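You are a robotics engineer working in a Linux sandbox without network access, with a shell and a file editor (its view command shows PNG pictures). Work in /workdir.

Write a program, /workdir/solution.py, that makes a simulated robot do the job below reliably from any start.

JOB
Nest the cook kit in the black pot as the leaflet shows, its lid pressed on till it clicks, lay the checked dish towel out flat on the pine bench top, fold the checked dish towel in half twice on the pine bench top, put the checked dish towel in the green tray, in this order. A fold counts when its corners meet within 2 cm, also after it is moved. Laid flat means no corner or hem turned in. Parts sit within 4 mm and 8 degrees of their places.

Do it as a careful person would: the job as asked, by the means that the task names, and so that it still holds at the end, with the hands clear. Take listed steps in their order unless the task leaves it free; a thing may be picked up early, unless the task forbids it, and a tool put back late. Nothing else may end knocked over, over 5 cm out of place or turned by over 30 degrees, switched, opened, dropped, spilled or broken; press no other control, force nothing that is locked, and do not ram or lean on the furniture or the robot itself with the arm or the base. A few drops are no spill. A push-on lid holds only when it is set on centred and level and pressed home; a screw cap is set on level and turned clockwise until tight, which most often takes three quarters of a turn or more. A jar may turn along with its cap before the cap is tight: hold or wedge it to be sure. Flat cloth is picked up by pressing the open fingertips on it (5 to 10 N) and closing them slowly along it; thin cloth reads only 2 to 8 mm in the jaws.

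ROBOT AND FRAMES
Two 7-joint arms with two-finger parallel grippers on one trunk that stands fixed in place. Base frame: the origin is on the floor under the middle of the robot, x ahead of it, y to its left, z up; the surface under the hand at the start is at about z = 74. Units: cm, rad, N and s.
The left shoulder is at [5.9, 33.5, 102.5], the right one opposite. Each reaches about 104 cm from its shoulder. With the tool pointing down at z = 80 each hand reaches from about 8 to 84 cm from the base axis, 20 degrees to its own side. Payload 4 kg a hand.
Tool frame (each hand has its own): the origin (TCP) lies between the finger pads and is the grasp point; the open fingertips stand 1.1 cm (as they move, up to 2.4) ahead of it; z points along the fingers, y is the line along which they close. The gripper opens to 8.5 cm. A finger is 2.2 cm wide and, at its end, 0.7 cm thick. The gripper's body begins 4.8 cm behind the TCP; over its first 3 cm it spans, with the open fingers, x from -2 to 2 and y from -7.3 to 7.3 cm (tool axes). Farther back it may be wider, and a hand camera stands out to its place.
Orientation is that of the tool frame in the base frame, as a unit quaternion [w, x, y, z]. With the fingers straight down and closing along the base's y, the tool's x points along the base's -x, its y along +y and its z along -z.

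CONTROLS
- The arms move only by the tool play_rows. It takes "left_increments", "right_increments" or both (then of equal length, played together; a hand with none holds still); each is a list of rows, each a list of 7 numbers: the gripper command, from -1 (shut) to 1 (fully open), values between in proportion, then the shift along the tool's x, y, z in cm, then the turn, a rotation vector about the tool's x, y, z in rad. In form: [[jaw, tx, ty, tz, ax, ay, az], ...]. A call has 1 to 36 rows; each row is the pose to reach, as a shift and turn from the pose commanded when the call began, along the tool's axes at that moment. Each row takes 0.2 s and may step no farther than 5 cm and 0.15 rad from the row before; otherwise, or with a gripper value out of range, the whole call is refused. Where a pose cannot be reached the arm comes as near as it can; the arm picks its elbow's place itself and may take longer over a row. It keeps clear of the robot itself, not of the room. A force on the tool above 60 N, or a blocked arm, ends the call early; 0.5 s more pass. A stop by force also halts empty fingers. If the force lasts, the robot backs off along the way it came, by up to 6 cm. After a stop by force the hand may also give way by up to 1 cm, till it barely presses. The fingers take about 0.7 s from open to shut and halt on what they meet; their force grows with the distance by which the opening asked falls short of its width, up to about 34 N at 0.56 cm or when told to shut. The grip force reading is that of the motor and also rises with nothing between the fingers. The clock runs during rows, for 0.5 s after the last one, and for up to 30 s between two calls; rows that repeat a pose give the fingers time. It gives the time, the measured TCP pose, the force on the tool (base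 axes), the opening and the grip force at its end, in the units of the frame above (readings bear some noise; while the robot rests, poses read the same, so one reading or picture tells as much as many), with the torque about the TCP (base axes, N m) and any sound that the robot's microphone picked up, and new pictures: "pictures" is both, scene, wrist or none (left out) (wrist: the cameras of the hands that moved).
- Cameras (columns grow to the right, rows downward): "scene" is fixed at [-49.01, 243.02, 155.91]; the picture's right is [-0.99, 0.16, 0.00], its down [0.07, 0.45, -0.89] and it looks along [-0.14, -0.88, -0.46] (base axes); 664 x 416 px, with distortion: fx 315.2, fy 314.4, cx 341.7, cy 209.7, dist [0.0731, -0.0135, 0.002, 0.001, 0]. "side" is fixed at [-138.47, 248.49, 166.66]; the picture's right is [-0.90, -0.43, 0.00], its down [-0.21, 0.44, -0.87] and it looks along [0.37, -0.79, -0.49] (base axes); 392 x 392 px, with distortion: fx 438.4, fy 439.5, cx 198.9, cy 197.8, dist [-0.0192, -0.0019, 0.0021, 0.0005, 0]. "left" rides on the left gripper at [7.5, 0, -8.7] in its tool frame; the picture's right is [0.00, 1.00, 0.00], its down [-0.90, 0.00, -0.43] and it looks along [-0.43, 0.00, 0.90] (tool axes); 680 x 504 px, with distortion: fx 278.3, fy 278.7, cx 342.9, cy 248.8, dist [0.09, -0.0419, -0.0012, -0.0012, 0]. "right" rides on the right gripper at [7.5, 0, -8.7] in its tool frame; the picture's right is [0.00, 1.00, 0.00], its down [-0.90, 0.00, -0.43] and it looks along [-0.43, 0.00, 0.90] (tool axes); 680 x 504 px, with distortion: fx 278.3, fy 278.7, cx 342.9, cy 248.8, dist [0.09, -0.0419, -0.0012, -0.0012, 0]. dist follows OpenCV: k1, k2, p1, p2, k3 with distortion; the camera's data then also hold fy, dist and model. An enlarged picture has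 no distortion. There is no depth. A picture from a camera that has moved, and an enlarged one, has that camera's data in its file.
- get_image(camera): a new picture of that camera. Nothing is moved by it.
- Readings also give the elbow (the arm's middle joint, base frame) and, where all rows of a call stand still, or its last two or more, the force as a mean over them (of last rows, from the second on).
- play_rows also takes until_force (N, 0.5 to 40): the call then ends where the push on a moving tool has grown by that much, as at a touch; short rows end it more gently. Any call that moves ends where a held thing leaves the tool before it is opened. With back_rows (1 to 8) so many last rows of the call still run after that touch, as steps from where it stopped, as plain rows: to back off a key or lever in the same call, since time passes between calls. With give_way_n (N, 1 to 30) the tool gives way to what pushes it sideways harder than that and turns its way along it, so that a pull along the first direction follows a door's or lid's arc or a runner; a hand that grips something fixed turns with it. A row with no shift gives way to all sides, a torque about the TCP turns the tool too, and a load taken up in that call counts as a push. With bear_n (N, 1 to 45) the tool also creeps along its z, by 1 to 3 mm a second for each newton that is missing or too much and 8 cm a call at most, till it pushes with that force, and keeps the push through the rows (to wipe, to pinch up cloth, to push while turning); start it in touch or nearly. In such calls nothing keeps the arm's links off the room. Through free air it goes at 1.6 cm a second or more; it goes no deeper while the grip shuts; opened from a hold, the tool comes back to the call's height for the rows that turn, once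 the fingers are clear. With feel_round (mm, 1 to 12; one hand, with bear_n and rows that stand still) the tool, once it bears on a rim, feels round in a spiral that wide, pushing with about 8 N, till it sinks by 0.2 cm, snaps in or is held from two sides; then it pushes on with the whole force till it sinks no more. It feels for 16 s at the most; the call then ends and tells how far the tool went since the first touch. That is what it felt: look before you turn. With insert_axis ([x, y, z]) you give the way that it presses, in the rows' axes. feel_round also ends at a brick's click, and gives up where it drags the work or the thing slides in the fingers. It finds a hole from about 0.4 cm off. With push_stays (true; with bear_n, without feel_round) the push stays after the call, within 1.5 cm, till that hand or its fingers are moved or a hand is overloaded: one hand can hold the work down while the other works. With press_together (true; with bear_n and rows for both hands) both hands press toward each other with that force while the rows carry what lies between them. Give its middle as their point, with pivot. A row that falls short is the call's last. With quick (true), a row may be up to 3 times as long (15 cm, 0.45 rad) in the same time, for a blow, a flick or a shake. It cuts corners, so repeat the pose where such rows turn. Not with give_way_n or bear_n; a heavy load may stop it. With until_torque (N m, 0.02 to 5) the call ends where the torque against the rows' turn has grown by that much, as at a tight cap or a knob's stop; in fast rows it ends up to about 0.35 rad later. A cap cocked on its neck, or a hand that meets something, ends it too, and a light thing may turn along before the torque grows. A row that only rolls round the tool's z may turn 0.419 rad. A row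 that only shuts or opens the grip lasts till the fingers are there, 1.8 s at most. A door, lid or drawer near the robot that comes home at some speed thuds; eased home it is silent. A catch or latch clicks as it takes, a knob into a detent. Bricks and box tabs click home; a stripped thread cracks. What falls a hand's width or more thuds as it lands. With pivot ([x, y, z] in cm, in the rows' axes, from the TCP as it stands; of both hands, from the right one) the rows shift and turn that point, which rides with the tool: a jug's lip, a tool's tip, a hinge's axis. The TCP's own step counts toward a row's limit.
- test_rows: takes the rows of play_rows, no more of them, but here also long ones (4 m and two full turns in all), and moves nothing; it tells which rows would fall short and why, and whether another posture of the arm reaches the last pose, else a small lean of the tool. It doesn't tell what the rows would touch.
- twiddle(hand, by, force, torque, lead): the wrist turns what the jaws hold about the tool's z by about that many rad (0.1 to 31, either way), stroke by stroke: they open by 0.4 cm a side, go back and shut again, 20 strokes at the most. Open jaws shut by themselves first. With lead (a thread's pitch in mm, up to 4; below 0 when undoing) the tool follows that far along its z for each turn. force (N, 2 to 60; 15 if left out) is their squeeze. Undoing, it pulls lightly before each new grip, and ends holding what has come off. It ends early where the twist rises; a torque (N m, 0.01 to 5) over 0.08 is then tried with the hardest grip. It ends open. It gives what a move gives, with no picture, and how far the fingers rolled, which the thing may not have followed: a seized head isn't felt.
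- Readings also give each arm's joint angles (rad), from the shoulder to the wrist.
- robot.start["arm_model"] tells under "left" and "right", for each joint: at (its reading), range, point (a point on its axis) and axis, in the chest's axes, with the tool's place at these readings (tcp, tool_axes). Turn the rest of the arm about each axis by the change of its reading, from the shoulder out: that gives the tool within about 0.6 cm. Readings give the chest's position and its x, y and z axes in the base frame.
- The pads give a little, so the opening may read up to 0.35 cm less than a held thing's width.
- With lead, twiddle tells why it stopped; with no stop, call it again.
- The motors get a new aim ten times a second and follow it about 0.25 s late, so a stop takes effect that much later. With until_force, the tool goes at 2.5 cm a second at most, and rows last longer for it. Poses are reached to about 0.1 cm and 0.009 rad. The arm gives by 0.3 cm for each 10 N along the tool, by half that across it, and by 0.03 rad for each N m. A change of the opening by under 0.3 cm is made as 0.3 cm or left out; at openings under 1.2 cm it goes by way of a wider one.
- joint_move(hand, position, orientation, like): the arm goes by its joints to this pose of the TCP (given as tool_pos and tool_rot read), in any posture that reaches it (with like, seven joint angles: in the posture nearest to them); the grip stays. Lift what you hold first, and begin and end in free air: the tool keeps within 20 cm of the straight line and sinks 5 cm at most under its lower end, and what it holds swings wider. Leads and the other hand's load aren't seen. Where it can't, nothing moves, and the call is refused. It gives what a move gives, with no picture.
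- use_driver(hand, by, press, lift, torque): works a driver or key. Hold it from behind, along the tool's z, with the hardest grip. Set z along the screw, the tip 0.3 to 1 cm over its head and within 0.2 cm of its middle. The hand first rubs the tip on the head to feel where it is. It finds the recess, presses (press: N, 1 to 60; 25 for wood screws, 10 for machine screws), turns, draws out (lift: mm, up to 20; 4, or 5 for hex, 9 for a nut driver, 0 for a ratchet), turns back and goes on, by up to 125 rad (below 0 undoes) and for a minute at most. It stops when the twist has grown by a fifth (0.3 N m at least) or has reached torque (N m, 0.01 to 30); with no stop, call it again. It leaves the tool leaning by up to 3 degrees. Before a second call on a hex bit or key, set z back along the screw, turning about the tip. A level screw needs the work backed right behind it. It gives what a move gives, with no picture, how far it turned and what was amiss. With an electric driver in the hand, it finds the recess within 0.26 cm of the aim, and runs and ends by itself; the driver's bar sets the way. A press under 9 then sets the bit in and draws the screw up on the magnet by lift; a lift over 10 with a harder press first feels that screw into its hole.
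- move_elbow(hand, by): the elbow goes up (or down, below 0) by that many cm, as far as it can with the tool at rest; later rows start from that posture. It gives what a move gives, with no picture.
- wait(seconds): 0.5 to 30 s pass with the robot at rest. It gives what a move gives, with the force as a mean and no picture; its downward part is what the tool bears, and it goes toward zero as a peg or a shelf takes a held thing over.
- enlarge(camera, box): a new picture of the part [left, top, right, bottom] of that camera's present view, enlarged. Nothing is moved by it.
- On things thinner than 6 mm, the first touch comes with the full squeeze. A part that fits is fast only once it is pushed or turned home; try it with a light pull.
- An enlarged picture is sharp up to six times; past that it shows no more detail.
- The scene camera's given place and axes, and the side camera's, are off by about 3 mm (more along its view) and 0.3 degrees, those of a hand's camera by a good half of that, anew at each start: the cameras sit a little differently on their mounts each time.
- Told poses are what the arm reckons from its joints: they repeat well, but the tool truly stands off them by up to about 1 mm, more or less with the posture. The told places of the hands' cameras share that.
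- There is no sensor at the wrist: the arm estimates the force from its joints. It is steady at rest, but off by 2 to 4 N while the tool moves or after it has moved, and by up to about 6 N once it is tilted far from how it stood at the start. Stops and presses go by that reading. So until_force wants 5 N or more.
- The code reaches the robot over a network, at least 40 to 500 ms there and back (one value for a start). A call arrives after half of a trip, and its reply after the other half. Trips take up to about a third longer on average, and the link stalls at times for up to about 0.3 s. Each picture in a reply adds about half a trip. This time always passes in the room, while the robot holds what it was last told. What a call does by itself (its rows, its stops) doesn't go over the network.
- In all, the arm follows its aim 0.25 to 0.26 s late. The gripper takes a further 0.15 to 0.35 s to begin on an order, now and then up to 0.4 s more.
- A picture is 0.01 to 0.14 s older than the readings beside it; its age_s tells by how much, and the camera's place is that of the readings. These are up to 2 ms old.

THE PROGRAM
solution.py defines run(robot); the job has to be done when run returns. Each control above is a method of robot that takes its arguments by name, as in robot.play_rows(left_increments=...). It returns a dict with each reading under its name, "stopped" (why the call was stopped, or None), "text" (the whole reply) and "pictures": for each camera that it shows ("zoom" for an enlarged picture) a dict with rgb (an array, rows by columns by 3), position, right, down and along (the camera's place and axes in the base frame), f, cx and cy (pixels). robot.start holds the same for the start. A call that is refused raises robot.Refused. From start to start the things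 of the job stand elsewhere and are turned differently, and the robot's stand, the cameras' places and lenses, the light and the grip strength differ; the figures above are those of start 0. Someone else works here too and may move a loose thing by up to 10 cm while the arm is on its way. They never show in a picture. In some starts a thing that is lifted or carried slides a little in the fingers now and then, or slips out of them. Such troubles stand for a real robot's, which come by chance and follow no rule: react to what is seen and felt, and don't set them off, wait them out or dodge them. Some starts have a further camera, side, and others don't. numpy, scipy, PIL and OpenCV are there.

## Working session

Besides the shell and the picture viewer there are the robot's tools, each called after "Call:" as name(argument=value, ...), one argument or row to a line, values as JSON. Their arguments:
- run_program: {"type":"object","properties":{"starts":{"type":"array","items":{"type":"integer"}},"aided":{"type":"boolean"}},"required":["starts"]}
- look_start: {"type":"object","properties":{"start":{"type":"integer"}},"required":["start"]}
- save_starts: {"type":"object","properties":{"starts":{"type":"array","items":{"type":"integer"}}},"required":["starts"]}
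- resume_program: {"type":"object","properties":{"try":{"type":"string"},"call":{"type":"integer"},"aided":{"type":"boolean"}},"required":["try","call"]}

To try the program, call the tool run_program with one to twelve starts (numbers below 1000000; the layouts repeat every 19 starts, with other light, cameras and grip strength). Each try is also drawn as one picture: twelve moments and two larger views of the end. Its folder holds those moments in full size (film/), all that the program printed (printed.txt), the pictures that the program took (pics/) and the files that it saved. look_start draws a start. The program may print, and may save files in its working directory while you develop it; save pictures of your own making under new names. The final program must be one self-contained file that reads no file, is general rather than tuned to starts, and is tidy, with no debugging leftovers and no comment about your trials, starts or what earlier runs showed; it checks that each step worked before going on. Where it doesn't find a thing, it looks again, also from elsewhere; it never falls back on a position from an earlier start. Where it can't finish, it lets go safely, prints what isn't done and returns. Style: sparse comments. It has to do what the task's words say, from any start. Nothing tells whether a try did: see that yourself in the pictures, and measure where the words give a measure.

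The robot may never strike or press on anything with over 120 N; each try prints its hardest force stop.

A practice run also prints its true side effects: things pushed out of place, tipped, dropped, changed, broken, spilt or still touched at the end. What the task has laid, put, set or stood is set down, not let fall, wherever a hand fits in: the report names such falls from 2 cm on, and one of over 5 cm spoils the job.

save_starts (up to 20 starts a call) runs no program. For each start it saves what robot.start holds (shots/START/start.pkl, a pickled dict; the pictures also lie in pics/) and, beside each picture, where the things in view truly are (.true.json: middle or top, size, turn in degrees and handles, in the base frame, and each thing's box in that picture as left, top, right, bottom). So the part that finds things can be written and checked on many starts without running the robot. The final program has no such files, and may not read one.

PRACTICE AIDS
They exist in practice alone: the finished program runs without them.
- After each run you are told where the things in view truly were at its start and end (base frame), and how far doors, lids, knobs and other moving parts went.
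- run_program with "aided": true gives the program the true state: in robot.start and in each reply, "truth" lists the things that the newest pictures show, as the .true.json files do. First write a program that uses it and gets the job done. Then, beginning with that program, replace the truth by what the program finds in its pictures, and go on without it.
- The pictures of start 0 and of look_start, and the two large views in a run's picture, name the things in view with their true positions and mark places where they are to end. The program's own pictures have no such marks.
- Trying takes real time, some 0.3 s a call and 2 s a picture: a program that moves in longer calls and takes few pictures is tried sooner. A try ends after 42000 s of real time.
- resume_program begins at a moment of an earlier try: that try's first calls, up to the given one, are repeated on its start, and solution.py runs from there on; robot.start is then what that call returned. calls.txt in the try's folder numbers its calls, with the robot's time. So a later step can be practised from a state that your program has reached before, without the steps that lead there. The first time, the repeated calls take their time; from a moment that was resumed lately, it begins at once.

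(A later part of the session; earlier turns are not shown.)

```bash
cd /workdir && cat src/e_hands.py src/g_towel.py
```

```text
# ---------------------------------------------------------------- handling cloth

# Two pinches on a level line: its middle, its direction from the right hand to the left, its length,
# and how far the hands turn outward on the way to it.
Line = namedtuple('Line', 'middle angle span toe', defaults=[0.0])


class Upset(Exception):
    """The cloth has moved, was missed or has slipped."""


def tip_pose(hand, tip, yaw, gap, lean=(0.0, 0.0)):
    """The pose that has the fingertips at this place, leaning further if it must to reach."""
    pose = Pose(tip, yaw, gap, lean)
    for _ in range(2):
        pose = within_reach(hand, pose.but(p=tip - pose.matrix[:, 2] * tip_ahead(gap), lean=lean))
    return pose.but(p=tip - pose.matrix[:, 2] * tip_ahead(gap))


def pinch_pose(hand, place, yaw, gap, obstacles, slack=0.7, lean=0.0):
    """The nearest pose to this one that keeps both fingertips level on the bench; None if there is none."""
    choices = [(more, turn) for more in np.arange(-12, 13) * 0.05 for turn in np.linspace(-slack, slack, 15)]
    for more, turn in sorted(choices, key=lambda pair: abs(pair[0]) + abs(pair[1])):
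        pose = Pose(at(place, BENCH + 0.2), yaw + turn, gap, (lean + more) * heading(yaw + turn))
        pose = pose.but(p=pose.p + vec(0, 0, 1.1 * abs(np.sin(lean + more))) - pose.matrix[:, 2] * tip_ahead(gap))
        if WRIST_RANGE[0] <= wrist_distance(hand, pose) <= WRIST_RANGE[1] and clearance(pose, obstacles) > 0.8:
            return pose
    return None


def least_twisted(hand, angle, stations):
    """This angle or its opposite, whichever winds the wrist less at the stations (place, turn by then)."""
    return min((angle, angle + np.pi), key=lambda yaw: max(twist(hand, xy, yaw + turn) for xy, turn in stations))


class Fingers:
    """Pinches, carries and lays cloth."""

    def __init__(self, arms):
        self.arms = arms

    def tip(self, hand):
        pose = self.arms.pose(hand)
        return pose.p + pose.matrix[:, 2] * tip_ahead(self.arms.width(hand))

    def holding(self, hand):
        return self.arms.gap[hand] == 0 and self.arms.width(hand) > 0.08

    def stroke(self, hands, gap, press, rows, anchor=(0.0, 0.0)):
        """Open or close steadily with the fingertips pressed on the bench; the finger toward `anchor` stays put."""
        paths = {}
        for hand in hands:
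            here = self.arms.pose(hand)
            paths[hand] = [here.but(p=here.p - here.matrix[:, 2] * (tip_ahead(now) - tip_ahead(here.gap))
                                    + at(anchor, 0) * (here.gap - now) / 2, gap=now)
                           for now in [*np.linspace(here.gap, gap, rows + 1)[1:], gap]]
        self.arms.play(paths, bear_n=press)
        self.arms.gap.update(dict.fromkeys(hands, gap))

    def pinch(self, poses, press, anchor):
        """Press the open fingertips on the cloth and close them along it; returns the hands that hold."""
        arms, hands = self.arms, list(poses)
        arms.both({hand: within_reach(hand, pose.shifted(z=3)) for hand, pose in poses.items()})
        arms.both({hand: pose.shifted(z=0.2) for hand, pose in poses.items()}, step=0.5, until_force=12)
        arms.play({hand: [arms.pose(hand).but(gap=pose.gap)] * 7 for hand, pose in poses.items()}, bear_n=press)
        self.stroke(hands, 0.0, press, 10, anchor)
        arms.both({hand: arms.pose(hand).shifted(z=0.4) for hand in hands})
        for _ in range(4):
            log('  pinched', *['%s %.2f/%.0f' % (hand[0], arms.width(hand), arms.squeeze(hand)) for hand in hands])
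            weak = [hand for hand in hands if self.holding(hand) and (arms.squeeze(hand) < 15 or arms.width(hand) > 0.62)]
            if not weak:
                break
            arms.jaws(weak, [max(arms.width(hand) for hand in weak) + 0.4, 0.0, 0.0])
        return [hand for hand in hands if self.holding(hand)]

    def spread(self, hands, gap, wipes=None):
        """Let go on the bench, smoothing out what was pinched up, and lift the hands."""
        arms = self.arms
        arms.jaws(hands, [0.0] * 4, bear_n=3)
        self.stroke(hands, gap, 3, 6)
        if wipes:
            arms.both({hand: arms.pose(hand).shifted(*wipes[hand]) for hand in hands}, step=0.5, bear_n=3)
        self.withdraw(hands)

    def withdraw(self, hands, rise=9.0):
        self.arms.both({hand: within_reach(hand, self.arms.pose(hand).shifted(z=rise)) for hand in hands}, step=2.5)

    def line(self):
        left, right = self.tip('left'), self.tip('right')
        return Line((left + right) / 2, wrap(angle_of(left - right), np.pi / 2), norm((left - right)[:2]))

    def check(self, hands, stopped):
        if not all(self.holding(hand) for hand in hands) or stopped and 'force on the tool changed' not in stopped:
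            raise Upset(stopped)

    def lead(self, hand, *tips, turn=0.0, step=4.0):
        """Move one pinch through these places."""
        yaw = self.arms.pose(hand).yaw + turn
        self.check([hand], self.arms.move(hand, *[tip_pose(hand, tip, yaw, 0.0) for tip in tips], step=step))

    def carry(self, *lines, step=3.0, **options):
        """Move both pinches through these lines; the hands turn with the line."""
        here = self.line()
        start = {hand: self.arms.pose(hand) for hand in HANDS}
        turns = {hand: start[hand].yaw - here.angle for hand in HANDS}
        slope = self.tip('left')[2] - here.middle[2]
        paths = {hand: [] for hand in HANDS}
        for goal in lines:
            swing = abs(goal.angle - here.angle)
            length = norm(goal.middle - here.middle) + (swing * here.span + abs(goal.span - here.span)) / 2
            count = int(np.ceil(max((length + abs(slope)) / step, (swing + abs(goal.toe - here.toe)) / 0.09, 1)))
            for t in np.arange(1, count + 1) / count:
                middle, angle, span, toe = (a + (b - a) * t for a, b in zip(here, goal))
                for hand in HANDS:
                    tip = middle + SIDE[hand] * at(heading(angle) * span / 2, slope * (1 - t))
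                    yaw = angle + turns[hand] + SIDE[hand] * toe
                    paths[hand].append(tip_pose(hand, tip, yaw, 0.0, self.splay(hand, angle, span)))
            here, slope = goal, 0.0
        stopped = self.arms.play(paths, **options)
        self.check(HANDS, stopped)
        return stopped

    @staticmethod
    def splay(hand, angle, span):
        """The lean that keeps two hands apart when their pinches are close."""
        return -SIDE[hand] * heading(angle) * 0.2 * ramp(span, 24, 19)

    def stretch(self, limit):
        """Draw the hands apart until the cloth between them is taut; returns their distance."""
        if self.carry(self.line()._replace(span=limit), step=0.5, until_force=7):
            self.carry(self.line()._replace(span=self.line().span - 0.9))
        return self.line().span


# ---------------------------------------------------------------- the towel

# A pinch: where, the way its ridge runs, the opening, the hand's places and turns later on
# (None: the camera points against the ridge's way), how far it may turn to fit, and its lean along the ridge.
Pinch = namedtuple('Pinch', 'place ridge gap stations slack lean', defaults=[(), 0.7, 0.0])


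class Towel:
    INSET = 3.0

    def __init__(self, arms, bench):
        self.arms, self.bench, self.fingers = arms, bench, Fingers(arms)
        self.place = bench.place
        self.random = np.random.default_rng(0)
        self.calibrated = False
        self.layers = 1
        self.obstacles = [(bench.pot, LID.radius, BOARD + LID.seat + 1.0), (bench.pot, 1.5, BOARD + 10.0)]

    # ------------------------------------------------------------ looking

    def cloth(self, hand, view, around=None):
        low, high = (self.place(-4, LANE + 10), self.place(56, -6)) if around is None else (around - 9, around + 9)
        return Cloth(view, self.bench.pine.setdefault(hand, pine_colour(view)), low, high, self.arms.width(hand),
                     BENCH + 0.25 * self.layers)

    def park(self):
        self.arms.travel('left', within_reach('left', Pose(at(self.place(14, -18), 104), 2.4, OPEN)), 96)

    def look(self, target=None, height=130):
        """The towel from above, with both hands free."""
        self.park()
        target = self.place(25, 24) if target is None else target
        cloth = self.cloth('right', self.bench.look('right', target, height))
        towel(TAG[0])
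        return cloth

    def calibrate(self, hand, place):
        """Find a camera's mounting error from two opposite views of the flat towel."""
        views = []
        for turn in (-np.pi / 2, np.pi / 2):
            self.arms.travel(hand, within_reach(hand, Pose(at(place, BENCH + 11), easy_yaw(hand, place) + turn, OPEN)), 85)
            views.append(self.cloth(hand, self.arms.look(hand), place))
        shift = views[1].shift_from(views[0], place)
        if shift is not None and norm(shift) < 1.2:
            self.arms.mount[hand] -= self.arms.matrix(hand).T @ at(shift / 2, 0)

    def in_lane(self, places, margin=2.5):
        out, right = (np.asarray(places) - self.place(0, 0)).T * vec(1, -1).reshape(2, *[1] * (np.ndim(places) - 1))
        return (out > margin - 0.5) & (out < 50 - margin) & (right > margin) & (right < LANE - margin)

    # ------------------------------------------------------------ taking hold

    def pose_for(self, hand, pinch):
        yaw = pinch.ridge
        if pinch.stations is not None:
            yaw = least_twisted(hand, yaw, [(pinch.place, 0.0), *pinch.stations])
        lean = pinch.lean * np.cos(yaw - pinch.ridge)
        return pinch_pose(hand, pinch.place, yaw, pinch.gap, self.obstacles, pinch.slack, lean)

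    def take(self, cloth, pinches, flat=True, anchor=(0.0, 0.0)):
        """Pinch the cloth as it was seen; raises Upset if it has moved meanwhile or will not be held."""
        arms = self.arms
        poses = {hand: self.pose_for(hand, pinch) for hand, pinch in pinches.items()}
        if any(pose is None for pose in poses.values()):
            raise Upset('out of reach')
        arms.both(*[{hand: within_reach(hand, pose.shifted(z=rise)) for hand, pose in poses.items()} for rise in (16, 8)])
        for hand, pinch in pinches.items():
            near = self.cloth(hand, arms.look(hand), pinch.place)
            shift = near.shift_from(cloth, pinch.place) if flat else np.zeros(2)
            if shift is None or near.grid.read(widened(near.grid, near.mask, 1.5), pinch.place[None])[0] < 0.5:
                raise Upset('moved')
            poses[hand] = poses[hand].shifted(*shift)
        aimed(poses)
        for attempt in range(3):
            for hand in self.fingers.pinch(poses, 9 + attempt, anchor):
                del poses[hand]
            if not poses:
                return
            gap = max(pose.gap for pose in poses.values())
            self.fingers.spread(list(poses), gap)
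            poses = {hand: pose.but(gap=gap + 0.6) for hand, pose in poses.items()}
        raise Upset('missed')

    def corner_pinch(self, corner, stations=()):
        inward = unit(corner.hems[0] + corner.hems[1])
        return Pinch(corner.tip + self.INSET * inward, angle_of(inward), 4.0, stations)

    def tip_pinch(self, cloth, outward, stations=()):
        """A pinch at the cloth's farthest tip this way."""
        points = cloth.points[self.in_lane(cloth.points, 1.0)]
        if len(points) < 200:
            raise Upset('not in view')
        tip = points[np.argmax(points @ outward)]
        inward = unit(points[np.linalg.norm(points - tip, axis=1) < 7].mean(0) - tip)
        return Pinch(tip + 2.6 * inward, angle_of(inward), 5.0, stations)

    def put_down(self):
        """Lay whatever is still held in the lane, and free both hands."""
        arms, fingers = self.arms, self.fingers
        holders = [hand for hand in HANDS if fingers.holding(hand)]
        if holders and max(fingers.tip(hand)[2] for hand in holders) < BENCH + 2:
            fingers.spread(holders, 4.0)
            holders = []
        for hand in HANDS:
            if hand not in holders[-1:]:
                arms.jaws([hand], [OPEN])
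                arms.travel(hand, within_reach(hand, Pose(at(self.place(18, 26 - 44 * SIDE[hand]), 108), np.pi, OPEN)), 96)
        for hand in holders[-1:]:
            start, end = self.place(24, 26 + 10 * SIDE[hand]), self.place(18, 26 - 16 * SIDE[hand])
            yaw = arms.pose(hand).yaw
            tips = at(fingers.tip(hand), 116), at(start, 122), at(end, BENCH + 8), at(end, BENCH + 2)
            for tip in tips:
                arms.move(hand, tip_pose(hand, tip, yaw, 0.0))
            arms.jaws([hand], [5.0] * 2)
            fingers.withdraw([hand], 14)

    # ------------------------------------------------------------ laying it flat

    def hand_over(self, holder):
        """Trail the hanging towel across the bench, take its last tip with the other hand, and stretch it."""
        arms, fingers, side = self.arms, self.fingers, SIDE[holder]
        other = HANDS[holder == 'left']
        arms.travel(other, within_reach(other, Pose(at(self.place(22, 24 + 40 * side), 112), np.pi, OPEN)), 96)
        start, end = self.place(15, 24 + 8 * side), self.place(15, 23 - 39 * side)
        turn = wrap(np.pi / 2 - arms.pose(holder).yaw, 0.0, np.pi)
        if twist(holder, end, arms.pose(holder).yaw + turn) > 2.5:
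            turn = 0.0
        fingers.lead(holder, at(fingers.tip(holder) * 0.5 + at(start, 0) * 0.5, 108), at(start, 127), turn=turn)
        arms.pause(0.8)
        fingers.lead(holder, at((start + end) / 2, 103), at(end, 96), step=2.5)
        TAG[0] = 'tip'
        cloth = self.cloth(other, self.bench.look(other, self.place(16, 26), 108))
        towel('tip')
        self.take(cloth, {other: self.tip_pinch(cloth, vec(0, -side))}, flat=False)
        fingers.carry(Line(at(self.place(20, 25.5), 108), np.pi / 2, 27.0))
        return fingers.stretch(norm(SIZE) - 6.5)

    def shake_out(self, cloth):
        """From any heap: get two opposite corners, then two neighbouring ones, and lay the towel by those."""
        arms, fingers = self.arms, self.fingers
        corners = [corner for corner in cloth.corners() if self.in_lane(corner.tip) and corner.flaw < 0.15]
        pinches = [self.corner_pinch(corner) for corner in corners]
        pinches += [self.tip_pinch(cloth, heading(angle)) for angle in np.pi / 2 + self.random.normal(0, 0.4) + np.arange(6)]
        pinches = [pinch for pinch in pinches if self.pose_for('left', pinch) is not None]
        if not pinches:
            raise Upset('out of reach')
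        arms.travel('right', within_reach('right', Pose(at(self.place(22, 64), 112), np.pi, OPEN)), 96)
        self.take(cloth, {'left': pinches[0]}, flat=False)
        for holder in ('left', 'right', 'left'):
            span = self.hand_over(holder)
            log('span', span); towel('stretched')
            if span > 45:
                break
            fingers.carry(fingers.line()._replace(span=26.0))
            arms.jaws([holder], [5.0] * 2)
        else:
            raise Upset('tangled')
        fingers.carry(Line(at(self.place(40, 25.5), 107), np.pi / 2, span - 0.5))
        arms.pause(0.8)
        fingers.carry(*[Line(at(self.place(out, 25.5), z), np.pi / 2, span - 0.5) for out, z in ((22, 87), (7, 79))], step=2.5)
        arms.jaws(['left'], [5.0] * 2)
        fingers.withdraw(['left'], 14)
        TAG[0] = 'tips'
        cloth = self.cloth('left', self.bench.look('left', self.place(26, 24), 112))
        towel('tips')
        held, stations = fingers.tip('right')[:2], [(self.place(0, 6), 0.7), (self.place(36, 6), 0.7)]
        corners = [corner for corner in cloth.corners() if corner.tip[0] > held[0] + 12 and self.in_lane(corner.tip)]
        log('  tips', [c.flaw for c in corners])
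        if corners:
            corner = min(corners, key=lambda c: c.flaw - 0.004 * norm(c.tip - held))
            pinch, hem = self.corner_pinch(corner, stations), np.argmax(np.array(corner.hems) @ (held - corner.tip))
        else:
            pinch = self.tip_pinch(cloth, vec(1, 0.2), stations)
            hem = int(norm(pinch.place - held) > 35)
        self.take(cloth, {'left': pinch}, flat=bool(corners))
        self.lay(hem, 1)

    def lay(self, hem, way):
        """Hang the towel from the held hem and draw it onto the bench, away from the robot (way 1) or toward it."""
        fingers = self.fingers
        right, depth = 5.3 + SIZE[hem] / 2, SIZE[1 - hem]

        def line(out, rise, span, toe=0.0):
            return Line(at(self.place(out, right), BENCH + rise), np.pi / 2, span, toe * way)

        fingers.carry(line(24, depth - 6, min(fingers.line().span, SIZE[hem] - 9)))
        span = fingers.stretch(SIZE[hem] - 6.3)
        style = pick('style', ['plain', 'toe', 'back'])
        log('  lay', hem, way, span, style)
        if way > 0:
            end = depth + 1 - 4.0 * (hem == 0)
            fingers.carry(line(12, depth + 2, span), line(-4, depth + 2, span), line(-4, depth - 7, span))
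        else:
            end = 6.0
            fingers.carry(line(36, depth + 2, span), line(48, depth + 1, span))
            self.arms.pause(1.0)
        toe = 0.3 * (style == 'toe')
        if style == 'back':
            fingers.carry(line(end - 9 * way, 8, span), line(end + 0.5 * way, 3.5, span), line(end - 1.2 * way, 0.6, span + 0.3), step=2.0)
        else:
            fingers.carry(line(end - 11 * way, 8, span, toe), line(end - 2 * way, 2, span, toe), line(end, 0.6, span + 0.3, toe), step=2.0)
        fingers.spread(HANDS, 4.3, {hand: ((2.5 + 0.8 * (style == 'back')) * way, 2.2 * SIDE[hand]) for hand in HANDS})
        laid(hem, way, style)

    def best_hem(self, corners):
        """The two neighbouring corners to lay the towel by: (hem, way, pinches), or None."""
        options = []
        for a, b in permutations(corners, 2):
            for hem in (0, 1):
                along, length = unit(b.tip - a.tip), norm(b.tip - a.tip)
                inward = a.hems[1 - hem] + b.hems[1 - hem]
                if min(a.hems[hem] @ along, -b.hems[hem] @ along) < 0.8 or norm(inward) < 1.4 \
                        or not 0.72 < length / SIZE[hem] < 1.06:
                    continue
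                way, turn = np.sign(across(along) @ -inward), wrap(np.pi / 2 - angle_of(-along))
                stations = [(self.place(out, 6), turn) for out in (0, 40)], [(self.place(out, 38), turn) for out in (0, 40)]
                pinches = {hand: self.corner_pinch(*pair) for hand, pair in zip(HANDS, zip((a, b), stations))}
                if abs(turn) < (2.0 if way > 0 else 1.0) and all(
                        self.in_lane(pinch.place, 2.0) and self.pose_for(hand, pinch) for hand, pinch in pinches.items()):
                    cost = a.flaw + b.flaw + 0.03 * abs(turn) + 0.25 * (way < 0) - 0.03 * hem + self.random.normal(0, 0.02)
                    options.append((cost, hem, way, pinches))
        return min(options, key=lambda option: option[0])[1:] if options else None

    def lies_flat(self, cloth, lattice, tries):
        if lattice.shape[:2] != tuple(CHECKS):
            return False
        flaws = [corner.flaw for corner in sheet_corners(lattice, cloth.corners())]
        faults = np.isnan(lattice[..., 0]).sum() + 2 * cloth.short_stubs(lattice)
        log('  faults', faults, cloth.short_stubs(lattice), flaws)
        return faults <= 3 and max(flaws) < min(0.16 + 0.01 * tries, 0.23)

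    def lay_out(self, cloth, lattice, tries):
        corners = cloth.corners()
        if lattice.shape[:2] == tuple(CHECKS):
            corners = sheet_corners(lattice, corners)
        choice = self.best_hem(corners) if tries % 5 < 4 and np.isfinite(lattice[..., 0]).sum() > 50 else None
        if choice:
            self.take(cloth, choice[2])
            self.lay(*choice[:2])
        else:
            self.shake_out(cloth)

    # ------------------------------------------------------------ folding

    def take_crease(self, cloth, ends, gap, anchor=(0.0, 0.0)):
        """Pinch the two ends of a line, both ridges along it."""
        left, right = sorted(ends, key=lambda end: -end @ heading(0.75 * np.pi))
        ridge, span = angle_of(left - right), norm(left - right)
        self.take(cloth, {hand: Pinch(end, ridge, gap, None, 0.15, float(self.fingers.splay(hand, 0.0, span)[0]))
                          for hand, end in zip(HANDS, (left, right))}, anchor=anchor)

    def draw_on(self, y, depth, edge, end):
        """Lift the held crease, and draw what hangs from it over an edge (x, z) until it lies at the end (x, z)."""
        arms, fingers = self.arms, self.fingers
        here = fingers.line()
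        closeups(arms)

        def line(x, z):
            return Line(vec(x, y, z), np.pi / 2, here.span)

        high = edge[1] + depth + 2
        lifted = here._replace(middle=at(here.middle, high))
        fingers.carry(lifted, line(edge[0] + 12, high), line(edge[0] - 3, high), step=2.5)
        arms.pause(0.8)
        folds('hang')
        fingers.carry(line(edge[0] - 3, high - 7), line(end[0] - 7, edge[1] + 4), line(end[0] - 1, end[1] + 1.5),
                      line(end[0], end[1] + 0.8), step=1.5)
        folds('laid')
        arms.jaws(HANDS, [2.0] * 2)
        arms.both({hand: arms.pose(hand).shifted(x=2.6) for hand in HANDS}, step=0.7)
        fingers.withdraw(HANDS)

    def fold(self, cloth, ends, gap, y, depth):
        """Fold along the line between the ends."""
        self.take_crease(cloth, ends, gap)
        self.draw_on(y, depth, (self.bench.edge, BENCH), (self.bench.edge + depth + 6, BENCH))

    def fold_first(self, cloth, lattice):
        TAG[0] = 'fold1'
        ends = [sheet_fit(lattice, (column, 5))[0] for column in (0, 8)]
        if not self.calibrated:
            self.calibrated = True
            for hand in HANDS[::-1]:
                self.calibrate(hand, self.place(18, 26 - 12 * SIDE[hand]))
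                self.fingers.withdraw([hand], 12)
                self.arms.travel(hand, within_reach(hand, Pose(at(self.place(18, 26 - 26 * SIDE[hand]), 100), np.pi, OPEN)), 96)
            log('mounts', self.arms.mount['left'], self.arms.mount['right'])
        self.fold(cloth, ends, pick('gap1', [4.0, 4.8]), min(self.bench.board - 24, -14), SIZE[1] / 2)
        self.layers = 2

    def fold_second(self, cloth, lattice):
        TAG[0] = 'fold2'
        if lattice[4, -1, 0] < lattice[4, 0, 0]:
            lattice = lattice[:, ::-1]
        ends = [sheet_fit(lattice, (4, row))[0] for row in (0.05, 4.45)]
        self.fold(cloth, ends, pick('gap2', [5.0, 6.0]), min(self.bench.board - 14.5, -6), SIZE[0] / 2)
        self.layers = 4

    def halved(self, cloth, lattice):
        folds('fold1'); log('  outline', cloth.outline()[2])
        return lattice.shape[0] == 9 and lattice.shape[1] in (5, 6)

    def quartered(self, cloth):
        folds('fold2'); log('  outline', cloth.outline()[2])
        return abs(cloth.outline()[2] - SIZE / 2).max() < 4

    # ------------------------------------------------------------ into the tray

    def stow(self, cloth):
        TAG[0] = 'stow'
        middle, onward, (depth, width) = cloth.outline()
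        tray = self.bench.tray
        gap, inset, hold = pick('stow', [(4.0, 1.2, 1.0), (5.0, 1.8, 1.0), (4.0, 1.4, 0.0)])
        crease = middle + onward * (depth / 2 - inset)
        ends = [crease + side * across(onward) * (width / 2 - 2.2) for side in (1, -1)]
        self.take_crease(cloth, ends, gap, -onward * hold)
        self.draw_on(tray.centre[1], depth, (tray.centre[0] - TRAY_SIDE / 2, TRAY_RIM), (tray.centre[0] + 7.0, TRAY_FLOOR))

    def run(self):
        self.park()
        self.bench.bring_tray(LANE)
        tries = 0
        for _ in range(40):
            TAG[0] = 'state'
            cloth = self.look() if self.layers == 1 else self.look(self.place(18, 22), 118)
            lattice = cloth.lattice()
            log('  sees', lattice.shape[:2], np.isfinite(lattice[..., 0]).sum())
            try:
                if self.layers == 4 and self.quartered(cloth):
                    self.bench.bring_tray(self.bench.board - cloth.points[:, 1].min() + 3.5)
                    self.stow(self.look(cloth.outline()[0], 112))
                    self.look(self.bench.tray.centre, 112); folds('stowed')
                    self.bench.return_tray()
                    self.look(self.bench.tray.centre, 112); folds('final')
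                    return
                elif self.layers == 2 and self.halved(cloth, lattice):
                    self.fold_second(cloth, lattice)
                elif self.lies_flat(cloth, lattice, tries):
                    self.fold_first(cloth, lattice)
                else:
                    self.layers = 1
                    tries += 1
                    if tries > 7: break
                    self.lay_out(cloth, lattice, tries - 1)
            except Upset as upset:
                log('UPSET', upset)
                self.put_down()
        raise Failed('the towel is not folded')
```

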